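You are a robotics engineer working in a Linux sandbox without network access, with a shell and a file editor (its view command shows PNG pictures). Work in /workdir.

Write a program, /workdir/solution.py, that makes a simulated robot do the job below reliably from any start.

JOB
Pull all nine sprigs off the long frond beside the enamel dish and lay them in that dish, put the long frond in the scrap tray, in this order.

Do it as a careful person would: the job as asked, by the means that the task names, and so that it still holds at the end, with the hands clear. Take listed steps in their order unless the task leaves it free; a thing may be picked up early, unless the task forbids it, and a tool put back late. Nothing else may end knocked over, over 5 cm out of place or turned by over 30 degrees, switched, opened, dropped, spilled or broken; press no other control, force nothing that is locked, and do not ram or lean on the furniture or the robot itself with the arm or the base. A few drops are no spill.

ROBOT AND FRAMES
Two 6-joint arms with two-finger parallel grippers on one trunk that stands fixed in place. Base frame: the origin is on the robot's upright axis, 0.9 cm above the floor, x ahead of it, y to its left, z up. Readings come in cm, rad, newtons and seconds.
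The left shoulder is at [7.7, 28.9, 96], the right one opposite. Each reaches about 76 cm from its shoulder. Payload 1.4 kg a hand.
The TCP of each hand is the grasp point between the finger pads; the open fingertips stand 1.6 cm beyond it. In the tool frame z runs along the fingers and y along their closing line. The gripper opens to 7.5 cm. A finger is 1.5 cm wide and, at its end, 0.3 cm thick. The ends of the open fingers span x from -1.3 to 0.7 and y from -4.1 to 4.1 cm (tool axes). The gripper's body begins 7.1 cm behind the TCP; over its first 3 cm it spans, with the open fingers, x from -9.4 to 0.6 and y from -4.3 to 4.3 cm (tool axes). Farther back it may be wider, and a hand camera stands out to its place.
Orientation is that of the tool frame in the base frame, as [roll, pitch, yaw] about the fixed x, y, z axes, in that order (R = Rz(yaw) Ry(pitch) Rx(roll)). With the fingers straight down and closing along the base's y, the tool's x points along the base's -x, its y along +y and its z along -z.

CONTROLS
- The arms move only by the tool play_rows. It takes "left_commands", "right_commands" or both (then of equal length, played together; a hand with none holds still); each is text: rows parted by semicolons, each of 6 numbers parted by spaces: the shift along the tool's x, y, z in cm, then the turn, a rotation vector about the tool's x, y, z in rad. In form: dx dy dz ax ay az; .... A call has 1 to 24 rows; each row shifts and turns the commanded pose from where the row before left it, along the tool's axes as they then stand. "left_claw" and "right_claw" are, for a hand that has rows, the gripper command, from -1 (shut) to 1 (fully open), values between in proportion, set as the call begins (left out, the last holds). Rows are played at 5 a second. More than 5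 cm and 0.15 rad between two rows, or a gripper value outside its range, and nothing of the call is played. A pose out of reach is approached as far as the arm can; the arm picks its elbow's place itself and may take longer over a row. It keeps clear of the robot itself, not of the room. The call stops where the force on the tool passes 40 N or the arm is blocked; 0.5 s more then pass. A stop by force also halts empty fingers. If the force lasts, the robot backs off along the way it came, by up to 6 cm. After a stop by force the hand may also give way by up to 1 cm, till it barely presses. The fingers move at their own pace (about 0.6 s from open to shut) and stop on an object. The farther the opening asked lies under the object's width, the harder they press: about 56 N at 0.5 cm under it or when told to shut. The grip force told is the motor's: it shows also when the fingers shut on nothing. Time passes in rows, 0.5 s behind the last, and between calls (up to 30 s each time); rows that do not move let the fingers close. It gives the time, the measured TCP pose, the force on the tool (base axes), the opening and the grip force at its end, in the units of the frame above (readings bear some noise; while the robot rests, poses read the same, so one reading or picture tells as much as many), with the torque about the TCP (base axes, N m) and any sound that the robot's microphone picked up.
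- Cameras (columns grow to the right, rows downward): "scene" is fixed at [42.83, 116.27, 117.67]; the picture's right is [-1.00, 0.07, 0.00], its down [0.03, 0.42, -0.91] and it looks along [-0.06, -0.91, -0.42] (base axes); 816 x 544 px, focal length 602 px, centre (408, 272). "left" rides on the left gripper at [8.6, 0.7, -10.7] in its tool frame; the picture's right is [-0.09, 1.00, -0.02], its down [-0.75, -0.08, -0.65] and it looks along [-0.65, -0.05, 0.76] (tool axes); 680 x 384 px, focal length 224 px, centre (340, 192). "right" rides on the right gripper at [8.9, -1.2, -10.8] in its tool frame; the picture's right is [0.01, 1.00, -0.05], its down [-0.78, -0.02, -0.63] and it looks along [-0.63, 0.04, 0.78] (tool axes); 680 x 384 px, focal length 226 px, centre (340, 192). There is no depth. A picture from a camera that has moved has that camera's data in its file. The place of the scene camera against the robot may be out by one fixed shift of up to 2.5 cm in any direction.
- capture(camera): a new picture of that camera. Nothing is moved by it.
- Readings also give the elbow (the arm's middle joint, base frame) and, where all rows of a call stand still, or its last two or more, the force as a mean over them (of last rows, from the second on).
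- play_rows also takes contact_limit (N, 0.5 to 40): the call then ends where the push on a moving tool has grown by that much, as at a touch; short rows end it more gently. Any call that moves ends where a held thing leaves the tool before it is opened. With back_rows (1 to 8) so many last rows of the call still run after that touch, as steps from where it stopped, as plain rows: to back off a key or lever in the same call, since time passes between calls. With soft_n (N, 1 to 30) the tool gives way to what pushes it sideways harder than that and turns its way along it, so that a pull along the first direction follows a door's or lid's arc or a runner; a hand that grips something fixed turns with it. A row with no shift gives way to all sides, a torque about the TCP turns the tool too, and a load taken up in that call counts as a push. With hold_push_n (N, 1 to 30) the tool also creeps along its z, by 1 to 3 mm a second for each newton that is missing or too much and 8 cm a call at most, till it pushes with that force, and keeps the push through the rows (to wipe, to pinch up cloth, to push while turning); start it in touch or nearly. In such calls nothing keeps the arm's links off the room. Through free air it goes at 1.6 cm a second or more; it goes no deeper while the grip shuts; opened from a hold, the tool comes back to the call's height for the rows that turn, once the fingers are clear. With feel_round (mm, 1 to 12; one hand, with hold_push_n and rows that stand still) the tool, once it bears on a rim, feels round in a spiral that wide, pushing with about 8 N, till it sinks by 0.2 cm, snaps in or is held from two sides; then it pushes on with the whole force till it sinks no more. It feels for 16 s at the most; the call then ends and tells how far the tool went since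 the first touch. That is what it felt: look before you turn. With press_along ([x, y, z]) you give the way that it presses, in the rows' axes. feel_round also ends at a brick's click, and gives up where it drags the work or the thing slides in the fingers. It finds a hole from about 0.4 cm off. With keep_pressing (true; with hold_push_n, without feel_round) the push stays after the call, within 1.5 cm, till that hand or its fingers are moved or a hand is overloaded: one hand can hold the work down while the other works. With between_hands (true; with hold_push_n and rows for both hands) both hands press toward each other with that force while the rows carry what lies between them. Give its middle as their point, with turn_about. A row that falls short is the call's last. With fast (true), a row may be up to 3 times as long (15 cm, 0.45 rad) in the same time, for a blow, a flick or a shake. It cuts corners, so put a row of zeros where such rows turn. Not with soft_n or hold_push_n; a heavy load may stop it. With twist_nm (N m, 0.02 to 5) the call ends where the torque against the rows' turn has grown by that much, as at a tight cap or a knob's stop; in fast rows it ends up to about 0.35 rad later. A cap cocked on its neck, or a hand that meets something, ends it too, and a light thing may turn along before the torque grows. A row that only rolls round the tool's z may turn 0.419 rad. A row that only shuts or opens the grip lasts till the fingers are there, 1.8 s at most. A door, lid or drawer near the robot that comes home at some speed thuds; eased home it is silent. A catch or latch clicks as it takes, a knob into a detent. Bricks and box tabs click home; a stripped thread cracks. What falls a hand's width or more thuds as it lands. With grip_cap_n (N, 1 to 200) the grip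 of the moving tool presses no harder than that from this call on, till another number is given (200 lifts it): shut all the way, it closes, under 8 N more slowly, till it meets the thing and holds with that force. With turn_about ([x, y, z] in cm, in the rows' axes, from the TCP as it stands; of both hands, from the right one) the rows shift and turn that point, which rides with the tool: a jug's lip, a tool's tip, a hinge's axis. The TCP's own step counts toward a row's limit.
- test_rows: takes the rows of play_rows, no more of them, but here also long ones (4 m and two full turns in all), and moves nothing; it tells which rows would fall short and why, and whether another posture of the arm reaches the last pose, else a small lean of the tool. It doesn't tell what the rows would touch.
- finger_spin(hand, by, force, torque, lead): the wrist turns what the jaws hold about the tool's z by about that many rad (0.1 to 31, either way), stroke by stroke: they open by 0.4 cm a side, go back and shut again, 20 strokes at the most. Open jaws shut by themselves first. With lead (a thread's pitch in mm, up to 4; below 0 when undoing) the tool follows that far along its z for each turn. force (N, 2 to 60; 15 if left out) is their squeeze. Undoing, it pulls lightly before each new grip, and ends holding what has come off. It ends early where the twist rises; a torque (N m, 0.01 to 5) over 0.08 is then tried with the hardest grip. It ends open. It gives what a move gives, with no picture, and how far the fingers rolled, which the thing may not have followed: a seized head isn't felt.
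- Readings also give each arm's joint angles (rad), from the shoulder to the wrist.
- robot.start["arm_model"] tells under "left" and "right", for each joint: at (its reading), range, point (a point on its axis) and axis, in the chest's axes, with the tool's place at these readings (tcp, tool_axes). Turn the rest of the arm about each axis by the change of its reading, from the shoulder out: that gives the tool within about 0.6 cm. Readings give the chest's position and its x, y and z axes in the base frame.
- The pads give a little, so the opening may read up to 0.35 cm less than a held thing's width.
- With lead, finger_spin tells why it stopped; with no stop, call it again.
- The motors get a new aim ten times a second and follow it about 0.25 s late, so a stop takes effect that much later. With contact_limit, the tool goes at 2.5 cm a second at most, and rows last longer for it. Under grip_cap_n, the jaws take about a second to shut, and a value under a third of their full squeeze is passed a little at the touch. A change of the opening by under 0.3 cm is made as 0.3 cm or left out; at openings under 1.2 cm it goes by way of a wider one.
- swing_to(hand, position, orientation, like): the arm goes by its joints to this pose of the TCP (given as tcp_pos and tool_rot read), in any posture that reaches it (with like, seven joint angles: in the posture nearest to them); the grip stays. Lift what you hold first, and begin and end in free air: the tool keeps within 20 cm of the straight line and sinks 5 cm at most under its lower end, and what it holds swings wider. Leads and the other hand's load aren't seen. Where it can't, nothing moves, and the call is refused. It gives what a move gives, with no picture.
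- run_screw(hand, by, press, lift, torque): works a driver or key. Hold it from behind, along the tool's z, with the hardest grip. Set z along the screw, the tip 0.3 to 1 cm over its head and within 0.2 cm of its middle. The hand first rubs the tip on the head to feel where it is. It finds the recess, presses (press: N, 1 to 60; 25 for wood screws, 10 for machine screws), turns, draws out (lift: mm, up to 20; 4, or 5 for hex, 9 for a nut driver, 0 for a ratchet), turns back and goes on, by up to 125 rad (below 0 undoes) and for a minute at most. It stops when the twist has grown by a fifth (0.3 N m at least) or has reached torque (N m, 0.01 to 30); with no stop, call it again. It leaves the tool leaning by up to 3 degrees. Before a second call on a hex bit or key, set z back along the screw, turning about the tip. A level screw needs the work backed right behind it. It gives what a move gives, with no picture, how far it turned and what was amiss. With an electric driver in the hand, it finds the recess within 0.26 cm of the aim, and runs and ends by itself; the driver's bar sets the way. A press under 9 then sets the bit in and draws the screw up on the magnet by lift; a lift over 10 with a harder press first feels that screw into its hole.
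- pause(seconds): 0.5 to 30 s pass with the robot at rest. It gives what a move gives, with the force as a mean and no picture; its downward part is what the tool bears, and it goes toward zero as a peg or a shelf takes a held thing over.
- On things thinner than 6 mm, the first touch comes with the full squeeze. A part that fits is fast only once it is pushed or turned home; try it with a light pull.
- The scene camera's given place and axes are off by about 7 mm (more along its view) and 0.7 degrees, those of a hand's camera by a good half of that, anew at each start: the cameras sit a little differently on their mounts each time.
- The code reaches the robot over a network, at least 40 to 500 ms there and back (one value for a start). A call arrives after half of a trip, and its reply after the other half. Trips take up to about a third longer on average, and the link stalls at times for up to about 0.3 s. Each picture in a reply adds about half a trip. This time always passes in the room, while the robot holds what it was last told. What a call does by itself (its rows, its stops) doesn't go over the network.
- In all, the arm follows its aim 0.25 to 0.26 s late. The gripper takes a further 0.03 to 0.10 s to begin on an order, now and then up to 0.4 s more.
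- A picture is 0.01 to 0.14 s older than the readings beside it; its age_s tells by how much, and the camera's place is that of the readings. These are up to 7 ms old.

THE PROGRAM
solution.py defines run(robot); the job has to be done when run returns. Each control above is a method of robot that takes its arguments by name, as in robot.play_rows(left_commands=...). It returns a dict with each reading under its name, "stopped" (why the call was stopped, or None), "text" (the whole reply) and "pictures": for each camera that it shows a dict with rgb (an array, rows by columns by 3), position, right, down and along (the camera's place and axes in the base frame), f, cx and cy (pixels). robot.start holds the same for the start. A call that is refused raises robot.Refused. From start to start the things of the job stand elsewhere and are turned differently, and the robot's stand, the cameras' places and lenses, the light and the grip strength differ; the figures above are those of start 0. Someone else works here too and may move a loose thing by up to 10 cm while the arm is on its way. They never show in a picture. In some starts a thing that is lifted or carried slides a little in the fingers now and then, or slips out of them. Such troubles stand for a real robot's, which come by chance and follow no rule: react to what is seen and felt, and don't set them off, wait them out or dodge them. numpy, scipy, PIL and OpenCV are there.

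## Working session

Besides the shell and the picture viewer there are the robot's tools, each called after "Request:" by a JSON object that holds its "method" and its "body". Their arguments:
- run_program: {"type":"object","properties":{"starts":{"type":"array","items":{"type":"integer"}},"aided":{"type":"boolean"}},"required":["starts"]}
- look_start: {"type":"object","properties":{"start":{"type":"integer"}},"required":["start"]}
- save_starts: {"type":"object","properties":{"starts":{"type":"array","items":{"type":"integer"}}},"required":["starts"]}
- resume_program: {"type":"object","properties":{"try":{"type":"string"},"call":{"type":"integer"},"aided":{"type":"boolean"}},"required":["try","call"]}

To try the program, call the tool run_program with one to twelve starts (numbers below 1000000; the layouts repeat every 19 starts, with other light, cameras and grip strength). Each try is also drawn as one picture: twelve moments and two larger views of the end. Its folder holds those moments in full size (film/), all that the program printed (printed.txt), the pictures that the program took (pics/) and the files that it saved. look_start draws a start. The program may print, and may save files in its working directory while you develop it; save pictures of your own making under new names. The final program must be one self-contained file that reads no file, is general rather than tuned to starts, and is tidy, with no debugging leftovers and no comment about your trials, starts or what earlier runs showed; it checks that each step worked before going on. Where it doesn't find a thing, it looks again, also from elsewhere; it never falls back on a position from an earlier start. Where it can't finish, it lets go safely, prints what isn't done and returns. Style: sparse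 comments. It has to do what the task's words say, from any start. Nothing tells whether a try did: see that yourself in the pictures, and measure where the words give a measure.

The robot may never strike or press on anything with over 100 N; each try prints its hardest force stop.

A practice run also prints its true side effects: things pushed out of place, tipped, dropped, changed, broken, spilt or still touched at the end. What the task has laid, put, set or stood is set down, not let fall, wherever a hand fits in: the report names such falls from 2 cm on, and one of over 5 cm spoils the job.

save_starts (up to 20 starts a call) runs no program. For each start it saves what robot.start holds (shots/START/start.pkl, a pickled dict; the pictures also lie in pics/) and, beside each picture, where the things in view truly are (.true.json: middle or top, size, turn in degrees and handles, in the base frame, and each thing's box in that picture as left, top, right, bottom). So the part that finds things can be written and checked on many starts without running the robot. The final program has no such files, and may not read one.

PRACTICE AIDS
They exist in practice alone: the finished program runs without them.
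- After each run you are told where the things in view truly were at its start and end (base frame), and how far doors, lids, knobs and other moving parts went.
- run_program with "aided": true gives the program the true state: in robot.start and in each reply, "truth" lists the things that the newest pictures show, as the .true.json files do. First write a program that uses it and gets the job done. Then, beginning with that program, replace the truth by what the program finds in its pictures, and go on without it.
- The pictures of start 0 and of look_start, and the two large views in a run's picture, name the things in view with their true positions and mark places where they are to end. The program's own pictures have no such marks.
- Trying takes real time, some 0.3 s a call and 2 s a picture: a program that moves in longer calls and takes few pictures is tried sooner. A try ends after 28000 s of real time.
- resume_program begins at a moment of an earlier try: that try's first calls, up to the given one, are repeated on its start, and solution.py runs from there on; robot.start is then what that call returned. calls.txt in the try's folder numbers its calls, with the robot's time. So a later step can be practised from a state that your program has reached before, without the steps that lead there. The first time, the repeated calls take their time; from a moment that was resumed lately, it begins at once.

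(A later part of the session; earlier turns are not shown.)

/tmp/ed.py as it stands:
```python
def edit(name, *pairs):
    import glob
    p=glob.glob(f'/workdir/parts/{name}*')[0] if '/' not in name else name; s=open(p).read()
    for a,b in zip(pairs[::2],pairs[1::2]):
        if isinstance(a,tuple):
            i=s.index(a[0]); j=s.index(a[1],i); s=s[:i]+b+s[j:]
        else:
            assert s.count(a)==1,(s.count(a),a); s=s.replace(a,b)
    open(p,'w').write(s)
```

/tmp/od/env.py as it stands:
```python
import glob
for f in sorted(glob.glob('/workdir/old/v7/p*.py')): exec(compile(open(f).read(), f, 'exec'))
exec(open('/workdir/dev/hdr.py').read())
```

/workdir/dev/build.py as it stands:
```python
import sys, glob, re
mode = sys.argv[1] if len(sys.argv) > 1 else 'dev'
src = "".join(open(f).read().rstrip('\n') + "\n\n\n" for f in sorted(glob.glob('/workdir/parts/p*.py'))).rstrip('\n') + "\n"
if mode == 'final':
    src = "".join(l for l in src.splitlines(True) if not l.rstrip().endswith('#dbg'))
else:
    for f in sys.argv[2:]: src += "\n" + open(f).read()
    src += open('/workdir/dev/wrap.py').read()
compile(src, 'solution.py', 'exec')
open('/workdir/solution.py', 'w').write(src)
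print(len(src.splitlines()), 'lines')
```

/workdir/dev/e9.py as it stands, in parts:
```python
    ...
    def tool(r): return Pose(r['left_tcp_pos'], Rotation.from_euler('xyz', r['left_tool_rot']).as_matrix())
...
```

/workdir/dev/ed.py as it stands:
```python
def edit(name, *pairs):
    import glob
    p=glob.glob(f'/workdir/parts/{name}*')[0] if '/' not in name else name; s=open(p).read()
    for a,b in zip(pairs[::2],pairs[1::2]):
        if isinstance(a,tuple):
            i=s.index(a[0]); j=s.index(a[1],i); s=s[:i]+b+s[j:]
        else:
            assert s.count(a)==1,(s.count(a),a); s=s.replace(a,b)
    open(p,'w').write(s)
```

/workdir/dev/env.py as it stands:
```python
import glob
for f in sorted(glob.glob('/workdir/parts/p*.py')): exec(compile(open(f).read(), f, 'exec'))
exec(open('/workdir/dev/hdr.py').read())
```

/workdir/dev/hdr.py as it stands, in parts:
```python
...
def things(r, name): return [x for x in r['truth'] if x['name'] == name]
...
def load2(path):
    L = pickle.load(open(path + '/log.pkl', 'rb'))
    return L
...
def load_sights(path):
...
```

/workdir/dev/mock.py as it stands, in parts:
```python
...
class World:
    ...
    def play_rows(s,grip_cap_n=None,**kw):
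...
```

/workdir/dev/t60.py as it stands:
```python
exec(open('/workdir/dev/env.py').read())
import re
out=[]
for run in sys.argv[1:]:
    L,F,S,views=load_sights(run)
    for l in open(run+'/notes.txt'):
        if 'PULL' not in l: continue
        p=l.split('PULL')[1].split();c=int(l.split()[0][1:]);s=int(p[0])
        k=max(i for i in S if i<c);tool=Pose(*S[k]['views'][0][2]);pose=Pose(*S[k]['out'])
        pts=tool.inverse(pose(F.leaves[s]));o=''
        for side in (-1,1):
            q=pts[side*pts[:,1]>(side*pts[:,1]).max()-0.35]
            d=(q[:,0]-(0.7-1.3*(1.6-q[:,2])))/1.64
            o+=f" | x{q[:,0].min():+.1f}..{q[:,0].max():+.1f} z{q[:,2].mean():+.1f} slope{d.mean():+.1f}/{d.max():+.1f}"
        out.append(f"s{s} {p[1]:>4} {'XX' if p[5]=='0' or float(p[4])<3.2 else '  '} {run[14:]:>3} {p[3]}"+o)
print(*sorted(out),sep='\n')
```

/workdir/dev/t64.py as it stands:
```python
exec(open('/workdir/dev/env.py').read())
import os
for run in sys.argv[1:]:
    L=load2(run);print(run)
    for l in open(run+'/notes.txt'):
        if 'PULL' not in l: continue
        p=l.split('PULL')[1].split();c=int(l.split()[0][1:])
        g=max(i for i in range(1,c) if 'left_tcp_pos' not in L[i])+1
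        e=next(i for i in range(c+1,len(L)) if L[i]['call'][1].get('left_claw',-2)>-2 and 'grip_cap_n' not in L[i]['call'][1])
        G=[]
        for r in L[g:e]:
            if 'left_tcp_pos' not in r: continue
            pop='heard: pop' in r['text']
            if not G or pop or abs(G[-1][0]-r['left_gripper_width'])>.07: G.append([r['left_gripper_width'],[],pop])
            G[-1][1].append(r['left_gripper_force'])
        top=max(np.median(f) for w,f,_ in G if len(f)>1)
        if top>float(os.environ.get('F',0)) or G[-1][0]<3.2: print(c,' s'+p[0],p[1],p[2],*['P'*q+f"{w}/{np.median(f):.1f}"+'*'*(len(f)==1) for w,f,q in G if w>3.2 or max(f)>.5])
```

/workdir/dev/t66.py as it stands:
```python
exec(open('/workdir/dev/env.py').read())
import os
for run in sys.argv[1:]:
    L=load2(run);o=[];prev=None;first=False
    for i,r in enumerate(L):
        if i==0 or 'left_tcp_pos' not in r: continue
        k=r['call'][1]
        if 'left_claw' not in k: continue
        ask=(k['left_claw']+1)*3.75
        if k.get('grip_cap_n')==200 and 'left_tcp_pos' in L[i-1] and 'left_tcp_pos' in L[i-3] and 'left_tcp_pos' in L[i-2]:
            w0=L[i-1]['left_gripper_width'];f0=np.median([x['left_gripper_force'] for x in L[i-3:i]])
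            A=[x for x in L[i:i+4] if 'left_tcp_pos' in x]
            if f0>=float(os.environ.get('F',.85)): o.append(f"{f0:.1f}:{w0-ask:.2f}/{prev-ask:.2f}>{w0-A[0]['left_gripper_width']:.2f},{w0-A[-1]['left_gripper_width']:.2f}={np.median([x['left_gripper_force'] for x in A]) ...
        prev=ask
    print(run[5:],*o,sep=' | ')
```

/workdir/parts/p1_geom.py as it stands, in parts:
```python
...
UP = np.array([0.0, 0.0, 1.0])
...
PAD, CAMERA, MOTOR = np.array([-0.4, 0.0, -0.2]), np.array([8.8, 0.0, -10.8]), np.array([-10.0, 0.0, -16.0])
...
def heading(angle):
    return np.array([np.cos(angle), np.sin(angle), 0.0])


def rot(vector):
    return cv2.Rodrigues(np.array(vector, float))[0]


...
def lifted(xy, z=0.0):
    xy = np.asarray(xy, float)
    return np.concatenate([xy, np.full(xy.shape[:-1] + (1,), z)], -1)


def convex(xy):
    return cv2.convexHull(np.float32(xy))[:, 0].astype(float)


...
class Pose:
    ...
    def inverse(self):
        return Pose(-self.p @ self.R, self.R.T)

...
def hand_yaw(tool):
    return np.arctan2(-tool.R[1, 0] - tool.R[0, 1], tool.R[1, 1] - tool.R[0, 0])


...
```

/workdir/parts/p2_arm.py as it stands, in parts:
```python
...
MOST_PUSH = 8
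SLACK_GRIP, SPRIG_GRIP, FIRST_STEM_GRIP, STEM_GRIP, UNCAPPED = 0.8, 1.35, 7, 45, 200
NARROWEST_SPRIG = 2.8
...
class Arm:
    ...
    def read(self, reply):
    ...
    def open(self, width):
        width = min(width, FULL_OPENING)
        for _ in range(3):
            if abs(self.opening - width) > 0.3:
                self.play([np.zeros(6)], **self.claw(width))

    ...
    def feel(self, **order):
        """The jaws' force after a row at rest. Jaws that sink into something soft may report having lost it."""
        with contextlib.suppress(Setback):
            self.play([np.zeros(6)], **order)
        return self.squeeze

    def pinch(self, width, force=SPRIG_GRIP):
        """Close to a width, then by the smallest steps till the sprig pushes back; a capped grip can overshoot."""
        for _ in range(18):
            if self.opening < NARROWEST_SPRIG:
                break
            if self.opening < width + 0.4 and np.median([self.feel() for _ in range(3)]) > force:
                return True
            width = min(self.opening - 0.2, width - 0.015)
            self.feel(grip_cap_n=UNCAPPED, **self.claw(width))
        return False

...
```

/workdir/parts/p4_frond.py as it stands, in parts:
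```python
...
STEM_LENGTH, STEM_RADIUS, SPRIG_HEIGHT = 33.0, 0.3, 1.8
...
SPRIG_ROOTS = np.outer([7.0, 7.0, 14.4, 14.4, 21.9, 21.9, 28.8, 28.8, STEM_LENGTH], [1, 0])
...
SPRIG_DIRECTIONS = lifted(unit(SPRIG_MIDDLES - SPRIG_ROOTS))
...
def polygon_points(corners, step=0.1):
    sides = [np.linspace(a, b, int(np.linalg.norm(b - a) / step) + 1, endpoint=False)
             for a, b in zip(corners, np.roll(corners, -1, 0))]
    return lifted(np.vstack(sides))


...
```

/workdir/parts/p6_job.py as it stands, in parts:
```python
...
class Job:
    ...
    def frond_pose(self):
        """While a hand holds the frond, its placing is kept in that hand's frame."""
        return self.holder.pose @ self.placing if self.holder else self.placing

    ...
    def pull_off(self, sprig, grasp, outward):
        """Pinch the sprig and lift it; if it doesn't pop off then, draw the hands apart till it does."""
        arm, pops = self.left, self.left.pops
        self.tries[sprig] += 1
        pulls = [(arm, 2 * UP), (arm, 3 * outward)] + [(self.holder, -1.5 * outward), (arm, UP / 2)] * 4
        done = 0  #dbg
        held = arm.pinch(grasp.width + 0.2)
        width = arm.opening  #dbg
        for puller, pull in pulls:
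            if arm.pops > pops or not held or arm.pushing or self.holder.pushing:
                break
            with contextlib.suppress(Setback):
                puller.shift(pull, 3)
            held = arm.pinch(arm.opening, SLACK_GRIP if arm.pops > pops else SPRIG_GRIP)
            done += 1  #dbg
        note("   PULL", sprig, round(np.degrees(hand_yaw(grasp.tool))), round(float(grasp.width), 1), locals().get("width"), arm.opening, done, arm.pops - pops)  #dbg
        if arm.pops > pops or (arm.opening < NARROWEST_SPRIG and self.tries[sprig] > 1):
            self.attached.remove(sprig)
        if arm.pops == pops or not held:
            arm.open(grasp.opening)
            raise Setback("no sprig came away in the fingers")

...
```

```bash
cd /workdir; S=6 python3 dev/t67.py runs/062_*; python3 dev/t60.py runs/062_* | grep -E "^s6"; python3 - <<'E'
exec(open('/workdir/dev/env.py').read())
for run,a,b in (('062_start145',205,217),('062_start141',196,205),('062_start144',181,188)):
    L=load2('runs/'+run);sz=tuple(things(L[0],'leafy sprig')[6]['size'][:2]);print(run,things(L[0],'leafy sprig')[6]['size'])
    last=None
    for i in range(a,b):
        r=L[i]
        if 'left_tcp_pos' not in r: continue
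        t=[t for t in things(r,'leafy sprig') if tuple(t['size'][:2])==sz];f=things(r,'long frond')
        s=(r['left_tcp_pos'],r['left_gripper_width'],t and (t[0]['centre'],t[0]['yaw'],t[0]['tilt']),f and (f[0]['centre'],f[0]['tilt']),[l for l in r['text'].splitlines() if l.startswith('heard')])
        if s!=last: print(i,r['left_gripper_force'],*s)
        last=s
E
```

```text
s6 -65 062_141 f2.1>0.1 close[-0.2 0.3 1.2] 3 0 pop[-3.4 1.2 -6. ] tilt 90 yaw 10
s6 -65 062_143 f2.6>2.1 close[ 0. 0. -0.1] 0 0 pop[0. 0.1 0. ] tilt 1 yaw 0
s6 -65 062_146 f1.8>1.0 close[ 0. 0. -0.1] 0 0 pop[ 0.1 0. -0. ] tilt 3 yaw 1
s6 -65 062_149 f3.8>3.2 close[-0.1 0.5 1. ] 2 1 pop[-0.6 -0.1 0.1] tilt 5 yaw 5
s6 -74 062_144 f1.9>0.1 close[ 0. 0. -0.1] 0 0 pop[-0.3 0. -5.8] tilt 0 yaw 22
s6 115 062_145 f2.3>1.9 close[ 0.1 -0.3 0.9] 2 0 pop[0.5 0.1 0. ] tilt 2 yaw 2
s6  -65    143 4.06 | x-1.1..+0.5 z-1.0 slope+1.3/+2.1 | x-0.5..+0.3 z-0.8 slope+1.4/+1.6
s6  -65    146 4.23 | x-1.0..+0.4 z-0.9 slope+1.2/+1.9 | x-0.3..+0.5 z-0.8 slope+1.5/+1.8
s6  -65 XX 141 4.06 | x-1.1..+0.6 z-0.8 slope+1.2/+2.0 | x-0.4..+0.4 z-0.6 slope+1.3/+1.5
s6  -65 XX 149 3.02 | x-1.0..+0.6 z-0.9 slope+1.3/+2.1 | x-0.3..+0.4 z-0.7 slope+1.4/+1.6
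s6  -74 XX 144 4.04 | x-1.1..-0.3 z-0.8 slope+1.0/+1.5 | x-3.4..+0.8 z-0.6 slope+0.7/+2.3
s6  115    145 4.03 | x-1.2..-0.7 z+0.1 slope+0.2/+0.5 | x-1.7..+0.0 z-0.2 slope+0.6/+1.0
062_start145 [4.4, 6.5, 1.8]
205 2.6 [45.4, 2.53, 80.87] 4.03 ([46.0, 3.0, 80.6], 111.0, 0) ([48.0, -11.9, 79.9], 0) []
206 2.0 [45.08, 2.69, 81.92] 4.03 ([45.8, 3.1, 81.5], 111.0, 2) ([47.9, -11.7, 80.3], 2) []
207 1.9 [45.12, 2.69, 81.89] 4.03 ([45.8, 3.1, 81.5], 111.0, 2) ([47.9, -11.7, 80.3], 2) []
210 3.3 [46.25, 3.87, 82.47] 4.05 ([46.7, 4.0, 82.1], 110.0, 3) ([48.3, -11.0, 80.5], 3) ['heard: pop']
211 1.8 [46.25, 4.03, 82.47] 4.03 ([46.6, 4.0, 82.1], 113.0, 2) ([48.3, -11.1, 80.5], 3) []
214 1.7 [46.26, 3.85, 81.12] 4.03 ([46.5, 3.9, 80.8], 114.0, 1) ([48.4, -11.2, 80.0], 1) []
215 0.0 [46.14, 4.02, 80.93] 3.98 ([44.9, 1.6, 76.5], 127.0, 0) ([48.1, -30.8, 79.8], 0) ['heard: thud']
216 0.0 [46.14, 4.02, 80.93] 3.98 ([44.9, 1.6, 76.5], 127.0, 0) ([48.1, -30.8, 79.8], 0) []
062_start141 [4.4, 6.5, 1.8]
196 2.4 [46.58, 10.97, 80.64] 4.06 ([47.4, 11.8, 81.0], 107.0, 0) ([48.2, -3.2, 80.3], 0) []
198 2.0 [46.33, 11.12, 81.87] 4.06 ([47.1, 11.9, 82.3], 107.0, 3) ([48.0, -3.0, 81.0], 3) []
199 1.9 [46.33, 11.12, 81.86] 4.06 ([47.1, 11.9, 82.3], 107.0, 3) ([48.0, -3.0, 81.0], 3) []
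202 0.0 [47.97, 13.1, 82.63] 4.02 ([45.9, 13.1, 77.9], 130.0, 72) ([48.5, -2.5, 81.1], 3) ['heard: pop']
203 0.1 [48.01, 13.23, 82.62] 4.02 ([45.4, 12.8, 77.1], 117.0, 90) ([48.5, -2.6, 81.0], 3) []
062_start144 [4.4, 6.5, 1.8]
181 1.8 [47.03, 18.71, 80.35] 4.04 ([47.6, 19.2, 80.5], 102.0, 1) ([47.1, 4.2, 79.8], 1) []
182 2.0 [47.02, 18.69, 80.35] 4.04 ([47.5, 19.2, 80.5], 102.0, 1) ([47.1, 4.2, 79.8], 1) []
185 0.1 [46.89, 18.69, 81.92] 4.02 ([47.1, 19.1, 76.3], 124.0, 0) ([46.9, 4.3, 79.8], 1) ['heard: pop']
186 0.0 [46.89, 18.71, 81.9] 4.02 ([47.1, 19.1, 76.3], 124.0, 0) ([46.9, 4.3, 79.8], 1) []
```

```bash
cd /workdir; cat > dev/t70.py <<'E'
exec(open('/workdir/dev/env.py').read())
for run in sys.argv[2:]:
    L,F,S,views=load_sights(run)
    for s in map(int,sys.argv[1]):
        P=np.vstack([F.leaves[s],lifted(SPRIG_ROOTS[s],STEM_RADIUS)])
        mid=0 if s==8 else 60 if s%2 else -60
        ys=np.arange(mid-48,mid+49,6)
        print(f's{s}',*[f"{y}:{np.ptp(P@heading(np.radians(y+90))):.2f}" for y in ys])
E
python3 dev/t70.py 012345678 runs/062_start144; python3 dev/t70.py 6 runs/062_start141 runs/062_start149; grep -n "SPRIG_ROOTS =" -A4 parts/p4*
```

```text
s0 -108:7.53 -102:6.92 -96:6.55 -90:6.14 -84:5.71 -78:5.25 -72:4.84 -66:4.78 -60:4.79 -54:4.75 -48:4.70 -42:4.79 -36:4.95 -30:5.05 -24:5.39 -18:6.11 -12:6.82
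s1 12:7.91 18:7.24 24:6.76 30:6.41 36:5.99 42:5.52 48:5.08 54:4.96 60:4.87 66:4.89 72:5.00 78:5.05 84:5.43 90:5.93 96:6.41 102:6.82 108:7.16
s2 -108:7.20 -102:6.71 -96:6.29 -90:6.00 -84:5.71 -78:5.35 -72:5.05 -66:4.87 -60:4.90 -54:5.03 -48:5.12 -42:5.18 -36:5.18 -30:5.13 -24:5.39 -18:5.69 -12:6.04
s3 12:7.25 18:6.61 24:6.26 30:6.03 36:5.75 42:5.40 48:5.09 54:4.93 60:4.71 66:4.62 72:4.85 78:5.03 84:5.17 90:5.50 96:5.90 102:6.28 108:6.81
s4 -108:6.84 -102:6.35 -96:5.81 -90:5.64 -84:5.49 -78:5.28 -72:5.16 -66:4.98 -60:4.75 -54:4.59 -48:4.44 -42:4.35 -36:4.46 -30:4.54 -24:4.68 -18:4.85 -12:5.32
s5 12:5.78 18:5.44 24:5.32 30:5.20 36:5.04 42:4.83 48:4.70 54:4.68 60:4.60 66:4.53 72:4.68 78:5.13 84:5.56 90:5.96 96:6.63 102:7.24 108:7.76
s6 -108:6.33 -102:5.92 -96:5.45 -90:4.91 -84:4.62 -78:4.40 -72:4.46 -66:4.55 -60:4.60 -54:4.62 -48:4.58 -42:4.51 -36:4.39 -30:4.39 -24:4.67 -18:5.02 -12:5.39
s7 12:5.14 18:4.89 24:4.97 30:5.01 36:5.00 42:4.95 48:4.84 54:4.69 60:4.65 66:4.86 72:5.12 78:5.33 84:5.48 90:5.77 96:6.21 102:6.60 108:6.99
s8 -48:5.90 -42:5.41 -36:4.88 -30:4.63 -24:4.45 -18:4.30 -12:4.24 -6:4.36 0:4.43 6:4.45 12:4.42 18:4.36 24:4.34 30:4.31 36:4.54 42:4.73 48:5.18
s6 -108:7.20 -102:6.68 -96:6.17 -90:5.63 -84:5.05 -78:4.65 -72:4.59 -66:4.67 -60:4.72 -54:4.73 -48:4.69 -42:4.60 -36:4.59 -30:4.87 -24:5.20 -18:5.61 -12:5.95
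s6 -108:6.70 -102:6.17 -96:5.60 -90:5.14 -84:4.86 -78:4.53 -72:4.51 -66:4.61 -60:4.65 -54:4.65 -48:4.59 -42:4.51 -36:4.49 -30:4.70 -24:4.87 -18:5.10 -12:5.68
6:SPRIG_ROOTS = np.outer([7.0, 7.0, 14.4, 14.4, 21.9, 21.9, 28.8, 28.8, STEM_LENGTH], [1, 0])
7-SPRIG_MIDDLES = np.array([[9.5, -5], [9, 5], [17, -4.5], [16.5, 5], [24.5, -4], [25, 4],
8-                          [32, -3.5], [32, 3], [38, 0]])
9-SPRIG_DIRECTIONS = lifted(unit(SPRIG_MIDDLES - SPRIG_ROOTS))
10-POINTS_PER_CM = 14
```

```bash
cd /workdir; python3 - <<'E'
import glob,re,collections
T=collections.defaultdict(lambda:[0,0,[]])
for f in sorted(glob.glob('/workdir/runs/*/notes.txt')):
    run=f.split('/')[-2];L=open(f).read().splitlines()
    if int(run[:3])<25: continue
    cur=None
    for l in L+['== pluck']:
        m=re.search(r'MEET left \[(\d)\].*tips \[.*?\] (-?[\d.]+) .* w ([\d.]+)',l)
        if m and float(m[3])>1: cur=[int(m[1]),float(m[2]),False,False]
        if cur and 'heard' in l and 'pop' in l: cur[2]=True
        if cur and 'SETBACK' in l and ('came away' in l or 'slipped out of the hand' in l and 'sprig' in l): cur[3]=True
        if cur and re.search(r'== (pluck|gather|take|locate)',l):
            if cur[2]:
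                k=(cur[0],int(round(cur[1]/20)*20),'new' if int(run[:3])>=60 else 'old');T[k][0]+=1;T[k][1]+=cur[3]
            cur=None
for s in range(9): print(s,'; '.join(f"{k[1]} {k[2]} {v[1]}/{v[0]}" for k,v in sorted(T.items()) if k[0]==s))
E
```

```text
0 -80 new 1/2; -80 old 6/9; -60 new 0/1; -60 old 0/4; 100 new 0/9; 100 old 0/5; 120 new 0/4; 120 old 1/7
1 -120 old 0/8; -100 new 2/17; -100 old 1/21; -80 old 0/1
2 -80 old 1/6; -60 new 0/17; -60 old 6/17; 100 old 1/6; 120 new 0/1; 120 old 0/1; 140 old 1/1
3 -140 old 3/3; -120 new 0/17; -120 old 0/27; -100 new 0/1; -100 old 1/2
4 -80 new 1/16; -80 old 2/22; -60 old 0/4; 100 new 0/1; 100 old 0/2; 120 new 0/1; 120 old 0/2
5 -120 new 0/17; -120 old 4/22; -100 old 0/11; 60 new 1/1
6 -80 new 4/10; -80 old 7/24; -60 new 1/7; -60 old 4/9; -40 old 0/1; 120 new 1/1; 120 old 1/1
7 -140 old 1/2; -120 new 1/18; -120 old 5/32
8 0 new 0/1; 0 old 0/2; 160 new 0/2; 160 old 0/3; 180 new 0/15; 180 old 1/29
```

```bash
cd /workdir; cat > dev/t71.py <<'E'
exec(open('/workdir/dev/env.py').read())
import collections
T=collections.defaultdict(list)
TH=np.radians(np.arange(-40,41,2));XS=np.arange(-3,3.01,.1)
for run in sys.argv[1:]:
    L,F,S,views=load_sights(run)
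    for l in open(run+'/notes.txt'):
        if 'PULL' not in l: continue
        p=l.split('PULL')[1].split();c=int(l.split()[0][1:]);s=int(p[0])
        if p[-1]=='0' or p[-2]=='0': continue
        k=max(i for i in S if i<c);tool=Pose(*S[k]['out']).inverse@Pose(*S[k]['views'][0][2])
        edge=polygon_points(convex(np.vstack([F.leaves[s][:,:2],SPRIG_ROOTS[s]])))-tool(PAD)*[1,1,0]
        W=[]
        for t in TH:
            q=edge@rot((hand_yaw(tool)+t)*UP);m=(q[:,0]>XS[:,None]-1.1)&(q[:,0]<XS[:,None]+1.1)
            W.append(np.where(m,q[:,1],-9).max(1)-np.where(m,q[:,1],9).min(1))
        W=np.array(W);w0=W[20,30]
        for b in np.arange(0,1,.01):
            lab,_=ndimage.label(W<=w0+b+1e-6)
            if W[lab==lab[20,30]].min()<w0-.4: break
        D=np.hypot(TH[:,None]*w0/2,XS)
        T[s,int(round(float(p[1])/30)*30)].append([float(p[4])<3.2,b,D[W<w0-.2].min(),D[W<w0-.35].min(),w0-W[D<1.0].min(),w0-W[D<1.5].min()])
for k,v in sorted(T.items()): v=np.array(v);print(k,f"{int(v[:,0].sum())}/{len(v)}",v[:,1:].mean(0).round(2), v[v[:,0]>0,1:].mean(0).round(2) if v[:,0].any() else '')
E
python3 dev/t71.py runs/06[012]_*
```

```text
(0, -60) 1/3 [0.   1.17 1.46 0.16 0.34] [0.   0.97 1.31 0.2  0.45]
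(0, 120) 0/13 [0.   1.35 1.7  0.1  0.27] 
(1, -120) 1/12 [0.   0.51 1.67 0.25 0.28] [0.   0.49 1.44 0.26 0.38]
(1, -90) 0/1 [0.   0.71 1.6  0.29 0.29] 
(2, -60) 0/17 [0.   1.27 1.5  0.09 0.36] 
(2, 120) 0/1 [0.   1.56 1.85 0.01 0.16] 
(3, -120) 0/16 [0.   1.23 2.17 0.19 0.21] 
(4, -90) 0/1 [0.   0.34 0.54 0.79 1.06] 
(4, -60) 0/14 [0.   0.32 0.54 0.57 0.73] 
(4, 120) 0/2 [0.   0.32 0.68 0.56 0.7 ] 
(5, -120) 0/17 [0.   1.62 1.94 0.06 0.14] 
(5, 60) 1/1 [0.   1.55 1.91 0.05 0.16] [0.   1.55 1.91 0.05 0.16]
(6, -60) 6/17 [0.   1.15 1.41 0.16 0.4 ] [0.   1.25 1.47 0.15 0.35]
(6, 120) 0/1 [0.   1.31 1.5  0.16 0.33] 
(7, -120) 0/16 [0.   1.28 1.46 0.07 0.39] 
(8, 0) 0/1 [0.   1.03 1.22 0.16 0.61] 
(8, 180) 0/17 [0.   1.08 1.52 0.17 0.34] 
```

```bash
cd /workdir; for r in runs/06[012]_*; do echo -n "${r:5:3}_${r:14} "; grep PULL $r/notes.txt | sed 's/.*PULL //' | awk '{printf "%s:%s%s ", $1,$6,($5<3.2?"X":"")}'; echo; done
```

```text
060_141 8:2 7:0X 6:2 5:2 4:2 3:1 2:1 1:0X 0:1 
060_142 8:1 7:1 6:1 5:1 4:1 3:1 2:1 1:1 0:1 
060_143 8:1 7:1 6:1 5:1 4:0 4:0 3:0 4:1 2:1 1:1 0:0 0:0 
060_147 8:1 7:1 6:1 5:1 4:1 3:1 2:1 1:0 0:1 
060_148 8:1 7:1 6:1 5:1 4:1 3:1 2:1 1:0 0:1 
060_150 8:2 7:2 6:2 5:3 4:2 3:1 2:1 1:1 0:1 
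061_141 8:2 7:0 6:2 5:2 4:0 3:2 2:1 1:1 0:1X 
061_143 8:1 7:1 6:1X 5:1 4:1 3:1 2:1 1:0 0:1 
061_144 8:1 7:1 6:1 5:1 4:1 3:1 2:1 1:1 0:1 
061_145 8:2 7:2 6:2X 5:1X 4:1 3:1 2:1 1:1 0:1 
061_146 8:1 7:1 6:2X 5:1 4:4 3:1 2:1 1:1 0:1 
061_149 8:1 7:1 6:1 5:1 4:2 3:0 2:1 
062_141 8:2 7:2 6:2X 5:2 4:2 3:1 2:1 1:1 0:1 
062_143 8:2 7:1 6:1 5:1 4:1 3:1 2:1 1:1 0:1 
062_144 8:1 7:1 6:1X 5:2 4:1 3:1 2:1 1:1 0:1 
062_145 8:2 7:3 6:2 5:2 4:2 3:1 2:1 1:1 0:1 
062_146 8:1 7:1 6:1 5:1 4:1 3:1 2:1 1:1X 0:1 
062_149 8:2 7:2 6:2X 5:1 4:1 3:1 2:1 1:1 0:1 
```

```bash
cd /workdir; mkdir -p old/v10 && cp parts/* old/v10/; cat > /tmp/e.py <<'E'
exec(open('/workdir/dev/ed.py').read())
edit('p2','= 0.8, 1.35, 7, 45, 200','= 0.5, 0.9, 7, 45, 200','self.feel() for _ in range(3)','self.feel() for _ in range(5)')
edit('p6',
'''"""Pinch the sprig and lift it; if it doesn't pop off then, draw the hands apart till it does."""''',
'''"""Pinch the sprig, and bend it up and toward the frond's tip; if it doesn't pop off, draw the hands apart."""''',
'''        pulls = [(arm, 2 * UP), (arm, 3 * outward)] + [(self.holder, -1.5 * outward), (arm, UP / 2)] * 4
''','''        tipward = 1.7 * abs(SPRIG_DIRECTIONS[sprig, 1]) * self.frond_pose.R[:, 0]
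        pulls = [(arm, tipward + 1.3 * UP), (arm, tipward + 0.9 * UP), (arm, 3 * outward)]
        pulls += [(self.holder, -1.5 * outward), (arm, UP / 2)] * 4
''',
'held = arm.pinch(grasp.width + 0.2)\n','held = arm.pinch(grasp.width + 0.1)\n')
E
python3 /tmp/e.py; diff -r old/v10 parts | grep -c '^>'; python3 dev/build.py dev; timeout 500 python3 dev/mock.py none 16 2>&1 | tail -1
```

```text
7
1953 lines
16 in dish 9 stem -2.4 regrips 1 758s 634 calls 72 pics cpu 22 pluck/hands:1.3 lay/frond-left:0.85
```

Request:
{"method": "run_program", "body": {"starts": [141,145,146,149], "aided": true}}

```text
start 141: the program ran to its end; ended at 936 s after 706 calls; force stops 0; side effects: long frond was let fall 2 cm into its place; picture: runs/063_start141/film.png
truly, at the start (base frame, cm): enamel dish middle [45.7, 20.7, 76.4], turned 96.0 degrees; leafy sprig middle [57.8, -27.8, 75.8], turned 103.0 degrees; leafy sprig middle [49.2, -30.3, 75.8], turned 103.0 degrees; leafy sprig middle [55.6, -20.6, 75.8], turned 103.0 degrees; leafy sprig middle [47.6, -22.8, 75.8], turned 103.0 degrees; leafy sprig middle [53.5, -13.1, 75.8], turned 103.0 degrees; leafy sprig middle [46.6, -14.5, 75.8], turned 103.0 degrees; leafy sprig middle [51.9, -6.7, 75.8], turned 103.0 degrees; leafy sprig middle [45.5, -7.6, 75.8], turned 103.0 degrees; leafy sprig middle [47.1, -2.0, 75.8], turned 103.0 degrees; long frond middle [51.8, -21.7, 75.2], turned 103.0 degrees; scrap tray top [41.8, 57.6, 75.3], turned 81.0 degrees
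truly, at the end (base frame, cm): enamel dish middle [45.4, 20.8, 76.4], turned 95.0 degrees; leafy sprig middle [50.7, 15.6, 76.2], turned 154.0 degrees; leafy sprig middle [40.9, 17.7, 76.2], turned 65.0 degrees; leafy sprig middle [46.5, 22.1, 76.4], turned 49.0 degrees; leafy sprig middle [51.2, 25.2, 76.2], turned 20.0 degrees; leafy sprig middle [40.2, 24.3, 76.2], turned 175.0 degrees; leafy sprig middle [44.9, 28.0, 76.5], turned 35.0 degrees; leafy sprig middle [46.1, 11.7, 76.2], turned 142.0 degrees; leafy sprig middle [49.4, 30.6, 76.2], turned 28.0 degrees; leafy sprig middle [40.4, 30.2, 76.2], turned 157.0 degrees; long frond middle [43.3, 57.5, 75.6], turned -99.0 degrees; scrap tray top [41.8, 57.7, 75.3], turned 81.0 degrees; scrap tray middle [41.8, 57.7, 76.7], turned 81.0 degrees; moringa sprig middle [61.4, 66.8, 76.3], turned 94.0 degrees; moringa sprig middle [62.3, 68.9, 77.4], turned 94.0 degrees; moringa sprig middle [66.5, 64.7, 77.7], turned 94.0 degrees

start 145: the program ran to its end; ended at 851 s after 712 calls; force stops 0; side effects: none; picture: runs/063_start145/film.png
truly, at the start (base frame, cm): enamel dish middle [50.2, 8.8, 76.6], turned 90.0 degrees; leafy sprig middle [59.7, -36.3, 76.1], turned 109.0 degrees; leafy sprig middle [51.4, -39.6, 76.1], turned 109.0 degrees; leafy sprig middle [56.8, -29.3, 76.1], turned 109.0 degrees; leafy sprig middle [49.1, -32.3, 76.1], turned 109.0 degrees; leafy sprig middle [54.0, -22.1, 76.1], turned 109.0 degrees; leafy sprig middle [47.2, -24.2, 76.1], turned 109.0 degrees; leafy sprig middle [51.7, -15.9, 76.1], turned 109.0 degrees; leafy sprig middle [45.4, -17.4, 76.1], turned 109.0 degrees; leafy sprig middle [46.4, -11.7, 76.1], turned 109.0 degrees; long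 frond middle [53.2, -30.8, 75.4], turned 109.0 degrees; scrap tray top [54.3, 44.5, 75.5], turned 98.0 degrees
truly, at the end (base frame, cm): enamel dish middle [50.1, 8.9, 76.6], turned 90.0 degrees; leafy sprig middle [54.1, 0.0, 76.5], turned -85.0 degrees; leafy sprig middle [47.7, 1.5, 76.5], turned 107.0 degrees; leafy sprig middle [53.2, 5.4, 76.5], turned 60.0 degrees; leafy sprig middle [45.4, 7.0, 76.5], turned 82.0 degrees; leafy sprig middle [54.0, 11.3, 76.5], turned 83.0 degrees; leafy sprig middle [46.2, 13.1, 76.5], turned 75.0 degrees; leafy sprig middle [51.6, 16.8, 76.7], turned 175.0 degrees; leafy sprig middle [55.2, 19.6, 76.5], turned 2.0 degrees; leafy sprig middle [46.2, 18.3, 76.5], turned 140.0 degrees; long frond middle [54.2, 44.6, 75.8], turned -82.0 degrees; scrap tray top [54.2, 44.5, 75.5], turned 98.0 degrees; scrap tray middle [54.2, 44.5, 76.9], turned 98.0 degrees; moringa sprig middle [65.7, 58.7, 76.5], turned 95.0 degrees; moringa sprig middle [66.5, 60.9, 77.6], turned 95.0 degrees; moringa sprig middle [70.7, 56.7, 78.0], turned 95.0 degrees

start 146: the program ran to its end; ended at 765 s after 711 calls; force stops 0; side effects: none; picture: runs/063_start146/film.png
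truly, at the start (base frame, cm): enamel dish middle [41.7, 14.6, 76.4], turned 98.0 degrees; leafy sprig middle [43.4, -33.2, 75.8], turned 62.0 degrees; leafy sprig middle [35.3, -29.3, 75.8], turned 62.0 degrees; leafy sprig middle [46.6, -26.3, 75.8], turned 62.0 degrees; leafy sprig middle [39.1, -22.7, 75.8], turned 62.0 degrees; leafy sprig middle [49.9, -19.3, 75.8], turned 62.0 degrees; leafy sprig middle [43.8, -15.8, 75.8], turned 62.0 degrees; leafy sprig middle [53.0, -13.4, 75.8], turned 62.0 degrees; leafy sprig middle [47.6, -9.9, 75.8], turned 62.0 degrees; leafy sprig middle [52.4, -6.7, 75.8], turned 62.0 degrees; long frond middle [43.0, -24.6, 75.2], turned 62.0 degrees; scrap tray top [40.2, 57.1, 75.3], turned 82.0 degrees; steel bowl middle [69.6, 28.5, 81.4], turned 81.0 degrees
truly, at the end (base frame, cm): enamel dish middle [41.7, 14.6, 76.4], turned 98.0 degrees; leafy sprig middle [47.8, 8.8, 76.2], turned -21.0 degrees; leafy sprig middle [40.3, 8.2, 76.5], turned 116.0 degrees; leafy sprig middle [44.3, 13.6, 76.2], turned 74.0 degrees; leafy sprig middle [36.8, 13.5, 76.2], turned 56.0 degrees; leafy sprig middle [44.8, 19.8, 76.2], turned -178.0 degrees; leafy sprig middle [37.6, 19.0, 76.2], turned 97.0 degrees; leafy sprig middle [41.4, 24.5, 76.2], turned 157.0 degrees; leafy sprig middle [46.4, 25.8, 76.2], turned 9.0 degrees; leafy sprig middle [36.0, 23.6, 76.2], turned 148.0 degrees; long frond middle [41.8, 57.3, 75.6], turned -96.0 degrees; scrap tray top [40.0, 57.4, 75.3], turned 82.0 degrees; scrap tray middle [40.0, 57.4, 76.6], turned 82.0 degrees; moringa sprig middle [57.2, 65.4, 76.2], turned 94.0 degrees; moringa sprig middle [58.0, 67.6, 77.3], turned 94.0 degrees; moringa sprig middle [62.2, 63.4, 77.7], turned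 94.0 degrees

start 149: the program ran to its end; ended at 944 s after 700 calls; force stops 0; side effects: long sprig broken; picture: runs/063_start149/film.png
truly, at the start (base frame, cm): enamel dish middle [42.7, 22.9, 75.5], turned 84.0 degrees; leafy sprig middle [49.9, -26.5, 74.9], turned 91.0 degrees; leafy sprig middle [41.0, -27.1, 74.9], turned 91.0 degrees; leafy sprig middle [49.3, -18.9, 74.9], turned 91.0 degrees; leafy sprig middle [41.1, -19.4, 74.9], turned 91.0 degrees; leafy sprig middle [48.8, -11.2, 74.9], turned 91.0 degrees; leafy sprig middle [41.7, -11.1, 74.9], turned 91.0 degrees; leafy sprig middle [48.6, -4.6, 74.9], turned 91.0 degrees; leafy sprig middle [42.1, -4.1, 74.9], turned 91.0 degrees; leafy sprig middle [44.8, 1.0, 74.9], turned 91.0 degrees; long frond middle [45.4, -19.2, 74.3], turned 91.0 degrees; scrap tray top [36.5, 60.6, 74.4], turned 109.0 degrees
truly, at the end (base frame, cm): enamel dish middle [42.8, 23.0, 75.5], turned 84.0 degrees; leafy sprig middle [47.8, 17.1, 76.1], turned -33.0 degrees; leafy sprig middle [38.2, 18.9, 75.4], turned 178.0 degrees; leafy sprig middle [44.1, 22.1, 75.3], turned 45.0 degrees; leafy sprig middle [38.1, 25.6, 75.3], turned 55.0 degrees; leafy sprig middle [47.8, 26.6, 75.3], turned 81.0 degrees; leafy sprig middle [43.2, 15.5, 75.3], turned 96.0 degrees; leafy sprig middle [42.3, 29.4, 75.5], turned 129.0 degrees; leafy sprig middle [47.7, 31.7, 75.3], turned 20.0 degrees; leafy sprig middle [39.7, 32.8, 75.4], turned 137.0 degrees; long frond middle [37.8, 61.1, 74.7], turned -70.0 degrees; scrap tray top [36.2, 60.7, 74.4], turned 110.0 degrees; scrap tray middle [36.2, 60.7, 75.8], turned 110.0 degrees; moringa sprig middle [56.5, 71.0, 75.3], turned 96.0 degrees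; moringa sprig middle [61.6, 69.1, 76.8], turned 96.0 degrees; moringa sprig middle [57.2, 79.4, 75.3], turned 96.0 degrees
```

```bash
cd /workdir; cat > dev/q.sh <<'E'
for r in "$@"; do echo -n "${r:5:3}_${r:14} "; grep PULL $r/notes.txt | sed 's/.*PULL //' | awk '{printf "%s:%s%s ", $1,$6,($5<3.2?"X":"")}'; echo; grep -E "SETBACK|FAILED|FORCE|ATTACHED|STRAY|snap|thud|crack|Traceback" $r/notes.txt | sed 's/  */ /g; s/ [0-9]*s\]/]/' | cut -c1-90 | head -${N:-8}; done
E
bash dev/q.sh runs/063_*; F=0 python3 dev/t64.py runs/063_start149 runs/063_start141| cut -c1-100;  S=56 python3 dev/t67.py runs/063_*; F=.55 python3 dev/t66.py runs/063_start149
```

```text
063_141 8:3 7:1 6:2X 5:1 4:1 3:1 2:1 1:1 0:1 
[248] SETBACK no sprig came away in the fingers
063_145 8:3 7:1 6:1 5:1 4:2 3:1 2:1 1:1 0:1 
063_146 8:2 7:1 6:1 5:1 4:2 3:1 2:1 1:1 0:1 
063_149 8:2 7:1 6:2 5:1X 4:1 3:1 2:1 1:1 0:1 
[315] SETBACK no sprig came away in the fingers
runs/063_start149
108  s8 175 4.5 4.6/0.1 4.31/0.7 3.95/2.5 P3.95/2.5
166  s7 -115 4.9 4.96/0.0 4.67/0.6 4.29/1.7 P4.29/1.4
231  s6 -65 4.6 4.69/0.3 4.41/0.8 4.05/2.2 P4.05/1.6
314  s5 -110 4.5 4.62/0.4 4.31/0.6 4.1/1.1 P4.1/0.6 3.9/0.1 3.59/0.1 3.31/0.1
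360  s4 -75 5.2 5.3/0.1 5.02/0.9 P5.02/0.5 4.73/1.2
465  s3 -110 4.8 4.92/0.1 4.64/0.6 4.26/1.9 P4.28/1.7
517  s2 -68 5.1 5.17/0.6 4.88/1.0 P4.88/0.9
577  s1 -105 5.1 5.19/0.0 4.88/0.3 4.71/1.3 P4.69/0.6 4.33/2.3
640  s0 105 5.0 5.09/0.1 4.81/0.2 4.52/0.9 P4.52/1.1
runs/063_start141
101  s8 175 4.4 4.51/0.4 4.22/1.4 P4.22/1.1
159  s7 -120 4.8 4.8/0.1 4.51/0.7 4.25/1.9 P4.25/1.8
247  s6 -65 4.7 4.8/0.1 4.51/0.2 4.22/1.3 P4.21/0.1 3.91/0.1 3.61/0.1 3.31/0.0
292  s5 -110 4.7 4.71/0.0 4.41/0.2 4.13/1.3 P4.13/1.5
355  s4 110 5.3 5.3/0.1 5.01/0.1 4.71/0.5 4.45/2.0 P4.45/2.0
457  s3 -105 5.0 5.08/0.1 4.78/0.3 4.52/1.6 P4.52/1.5
515  s2 -64 5.0 5.11/0.5 4.82/0.7 4.55/1.4 P4.55/1.7
576  s1 -105 5.2 5.3/0.1 5.01/0.9 4.73/0.8 4.46/1.8 P4.46/1.7
636  s0 105 5.1 5.16/0.0 4.86/0.1 4.58/0.9 P4.58/0.7 4.32/1.9
s5 -109 063_145 f1.6>1.1 close[ 0. -0.1 -0.1] 0 0 pop[-0. -0.1 0. ] tilt 2 yaw -1
s5 -110 063_141 f1.5>1.7 close[-0.1 -0.1 0. ] 1 0 pop[ 0.1 -0.1 -0. ] tilt 2 yaw -1
s5 -110 063_146 f1.3>2.4 close[0.1 0. 0. ] 1 0 pop[ 0.1 -0.2 -0. ] tilt 3 yaw -2
s5 -110 063_149 f1.2>1.1 close[0.1 0.1 0.1] 0 0 pop[ 0. -0.1 0. ] tilt 3 yaw -3
s6 -65 063_141 f1.6>0.1 close[0.1 0.6 1.1] 2 0 pop[-1.6 -1.5 -6.5] tilt 0 yaw 37
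s6 -65 063_146 f1.8>1.4 close[ 0. -0.1 0. ] 0 0 pop[-0.2 0. 0. ] tilt 2 yaw 3
s6 -65 063_149 f2.4>1.7 close[0.1 0.3 0.8] 1 0 pop[-0.1 0. 0. ] tilt 2 yaw 5
s6 115 063_145 f1.5>1.7 close[0.1 0.1 0. ] 0 0 pop[ 0.3 0.1 -0. ] tilt 1 yaw 3
063_start149 | 0.6:0.20/0.29>0.38,0.38=1.5 0.0s | 0.7:0.20/0.28>0.36,0.36=1.9 0.2s | 0.7:0.20/0.28>0.38,0.36=1.9 0.2s | 0.7:0.20/0.17>0.29,0.29=0.9 0.5s
```

```bash
cd /workdir; sed -n 70,90p runs/063_start149/calls.txt | grep -n capture; cat > solution.py <<'E'
import numpy as np
def run(robot):
    Z="0 0 0 0 0 0"; sign=[1]
    def go(w=None,rows=Z,**k):
        if w is not None: k['left_claw']=w/3.75-1
        return robot.play_rows(left_commands=rows,**k)
    def tiny(n=1):
        sign[0]*=-1
        return f"0 0 {0.06*sign[0]} 0 0 0"
    go(5.0,grip_cap_n=200)
    def trial(name,w,**k):
        go(5.4);r=go(w);o=[]
        for i in range(2):
            w0,t0=r['left_gripper_width'],r['t']
            kk=dict(k)
            if kk.pop('move',0): kk['rows']=tiny()
            r=go(w0-.2,**kk);a=r;F=[]
            for j in range(2): r=go();F.append(r['left_gripper_force'])
            o.append(f"{w0-a['left_gripper_width']:.2f}>{r['left_gripper_width']}/{np.mean(F):.1f} {a['t']-t0:.1f}s"+'!'*bool(a['stopped'])+'P'*('pop' in a['text']))
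        print(name,*o)
    for w in (4.66,4.6,4.63):
        trial('move',w,move=1)
        trial('nocap',w)
        trial('cap200',w,grip_cap_n=200)
    for w in (4.66,4.6,4.63): trial('cap2.5',w,grip_cap_n=2.5)
E
```

```text
4:73 119.2 s capture
6:75 121.0 s capture
9:78 124.3 s capture
```

Request:
{"method": "resume_program", "body": {"try": "063_start149", "call": 78}}

```text
start 149: the program ran to its end; ended at 235 s after 97 calls; force stops 0; side effects: long frond is still touched; long sprig is still touched; picture: runs/064_start149/film.png
truly, at the start (base frame, cm): enamel dish middle [42.7, 22.9, 75.5], turned 84.0 degrees; leafy sprig middle [49.9, -26.5, 74.9], turned 91.0 degrees; leafy sprig middle [41.0, -27.1, 74.9], turned 91.0 degrees; leafy sprig middle [49.3, -18.9, 74.9], turned 91.0 degrees; leafy sprig middle [41.1, -19.4, 74.9], turned 91.0 degrees; leafy sprig middle [48.8, -11.2, 74.9], turned 91.0 degrees; leafy sprig middle [41.7, -11.1, 74.9], turned 91.0 degrees; leafy sprig middle [48.6, -4.6, 74.9], turned 91.0 degrees; leafy sprig middle [42.1, -4.1, 74.9], turned 91.0 degrees; leafy sprig middle [44.8, 1.0, 74.9], turned 91.0 degrees; long frond middle [45.4, -19.2, 74.3], turned 91.0 degrees; scrap tray top [36.5, 60.6, 74.4], turned 109.0 degrees
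truly, at the end (base frame, cm): enamel dish middle [42.7, 22.9, 75.5], turned 84.0 degrees; leafy sprig middle [51.6, -11.8, 79.4], turned 93.0 degrees; leafy sprig middle [42.7, -12.7, 79.5], turned 93.0 degrees; leafy sprig middle [50.7, -4.3, 79.4], turned 93.0 degrees; leafy sprig middle [42.5, -5.0, 79.4], turned 93.0 degrees; leafy sprig middle [50.0, 3.4, 79.3], turned 93.0 degrees; leafy sprig middle [42.9, 3.3, 79.4], turned 93.0 degrees; leafy sprig middle [49.5, 10.0, 79.3], turned 93.0 degrees; leafy sprig middle [43.0, 10.3, 79.3], turned 93.0 degrees; leafy sprig middle [45.6, 15.5, 79.3], turned 93.0 degrees; long frond middle [46.8, -4.7, 78.8], turned 93.0 degrees; scrap tray top [36.5, 60.6, 74.4], turned 109.0 degrees; steel bowl middle [71.4, 34.5, 80.6], turned 96.0 degrees; large steel basin middle [79.7, -1.2, 81.4], turned 156.0 degrees
move 0.28>4.41/0.7 1.5s 0.36>4.05/1.9 1.2s
nocap 0.30>4.35/0.8 1.6s 0.36>4.01/1.9 1.1s
cap200 0.28>4.41/0.6 1.5s 0.31>4.1/1.9 1.5s
move 0.31>4.31/0.8 1.5s 0.36>3.97/2.4 1.0s
nocap 0.30>4.28/0.8 1.6s 0.37>3.93/3.2 1.0s
cap200 0.31>4.33/0.6 1.5s 0.17>4.16/0.9 1.7s
move 0.30>4.35/0.1 1.0s 0.27>4.08/0.9 1.5s
nocap 0.29>4.29/0.2 1.5s 0.17>4.12/0.3 1.7s
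cap200 0.31>4.31/0.1 1.0s 0.26>4.05/0.9 1.0s
cap2.5 0.10>4.26/0.1 1.5s 0.29>3.97/1.2 1.0s
cap2.5 0.28>4.2/0.6 1.0s 0.38>3.82/1.9 1.0s
cap2.5 0.28>4.24/0.7 0.9s 0.21>4.03/1.0 1.9s
```

```bash
cd /workdir; cat > solution.py <<'E'
import numpy as np
CAP=2.0
def run(robot):
    Z="0 0 0 0 0 0"
    def go(w=None,rows=Z,**k):
        if w is not None: k['left_claw']=w/3.75-1
        return robot.play_rows(left_commands=rows,**k)
    go(5.0,grip_cap_n=CAP)
    for w in (4.55,4.5,4.52,4.47)*3:
        go(5.4);r=go(w);o=[r['left_gripper_width']]
        for i in range(4):
            w0,t0=r['left_gripper_width'],r['t']
            r=go(w0-.2,grip_cap_n=CAP);a=r;F=[]
            for j in range(3): r=go();F.append(r['left_gripper_force'])
            o.append(f"{w0-a['left_gripper_width']:.2f}>{r['left_gripper_width']}/{np.mean(F):.1f} {a['t']-t0:.1f}s"+'!'*bool(a['stopped'])+'P'*('pop' in a['text']))
            if np.mean(F)>1.4: break
        print(*o)
E
```

```text
(no output)
```

Request:
{"method": "resume_program", "body": {"try": "063_start149", "call": 78}}

```text
start 149: the program ran to its end; ended at 335 s after 185 calls; force stops 0; side effects: long sprig broken; long frond is still touched; long sprig is still touched; picture: runs/065_start149/film.png
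truly, at the start (base frame, cm): enamel dish middle [42.7, 22.9, 75.5], turned 84.0 degrees; leafy sprig middle [49.9, -26.5, 74.9], turned 91.0 degrees; leafy sprig middle [41.0, -27.1, 74.9], turned 91.0 degrees; leafy sprig middle [49.3, -18.9, 74.9], turned 91.0 degrees; leafy sprig middle [41.1, -19.4, 74.9], turned 91.0 degrees; leafy sprig middle [48.8, -11.2, 74.9], turned 91.0 degrees; leafy sprig middle [41.7, -11.1, 74.9], turned 91.0 degrees; leafy sprig middle [48.6, -4.6, 74.9], turned 91.0 degrees; leafy sprig middle [42.1, -4.1, 74.9], turned 91.0 degrees; leafy sprig middle [44.8, 1.0, 74.9], turned 91.0 degrees; long frond middle [45.4, -19.2, 74.3], turned 91.0 degrees; scrap tray top [36.5, 60.6, 74.4], turned 109.0 degrees
truly, at the end (base frame, cm): enamel dish middle [42.7, 22.9, 75.5], turned 84.0 degrees; leafy sprig middle [51.5, -11.8, 79.4], turned 93.0 degrees; leafy sprig middle [42.6, -12.8, 79.4], turned 93.0 degrees; leafy sprig middle [50.6, -4.3, 79.3], turned 93.0 degrees; leafy sprig middle [42.4, -5.1, 79.3], turned 93.0 degrees; leafy sprig middle [49.8, 3.4, 79.2], turned 93.0 degrees; leafy sprig middle [42.7, 3.3, 79.2], turned 93.0 degrees; leafy sprig middle [49.3, 10.0, 79.1], turned 93.0 degrees; leafy sprig middle [42.8, 10.3, 79.2], turned 93.0 degrees; leafy sprig middle [45.3, 15.5, 79.1], turned 93.0 degrees; long frond middle [46.7, -4.7, 78.7], turned 93.0 degrees; scrap tray top [36.5, 60.6, 74.4], turned 109.0 degrees; steel bowl middle [71.4, 34.5, 80.6], turned 96.0 degrees; large steel basin middle [79.7, -1.2, 81.4], turned 156.0 degrees
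4.48 0.19>4.29/0.6 1.7s 0.36>3.93/2.1 1.7s
4.54 0.28>4.16/1.2 1.5s 0.11>4.05/1.6 1.7s
4.54 0.38>4.16/1.3 1.6s 0.32>3.84/2.9 1.2s
4.54 0.28>4.26/0.9 1.0s 0.21>4.1/0.6 1.7s 0.17>3.93/0.5 1.5s 0.36>3.57/2.2 1.4s
4.48 0.30>4.18/0.1 1.0s 0.28>3.9/0.6 1.0s 0.18>3.72/1.5 1.5s!
4.52 0.28>4.24/0.0 1.5s 0.31>3.93/0.2 1.5s 0.36>3.57/2.4 1.5s
4.46 0.30>4.16/0.1 1.5s 0.28>3.88/0.9 1.5s 0.21>3.67/0.8 1.7s 0.14>3.53/1.9 1.7s
4.54 0.09>4.14/0.1 1.5s 0.40>3.76/0.3 1.0s 0.82>3.53/1.4 1.1s! 0.15>3.31/1.2 1.0s!
4.5 0.28>4.22/0.0 1.0s 0.31>3.91/0.0 1.5s 0.30>3.61/0.1 1.0s 0.36>3.25/1.7 1.0s
4.45 0.31>4.14/0.0 1.5s 0.30>3.84/0.0 1.5s 0.29>3.55/0.3 1.0s 0.17>3.34/1.0 1.7s
4.54 0.40>4.45/0.0 1.0s 0.33>4.12/0.1 1.0s 0.28>3.84/0.1 1.5s 0.31>3.53/0.5 1.0s
4.54 0.30>4.24/0.1 1.5s 0.31>3.93/0.0 1.5s 0.28>3.65/0.0 1.5s 0.31>3.34/0.9 1.5s
```

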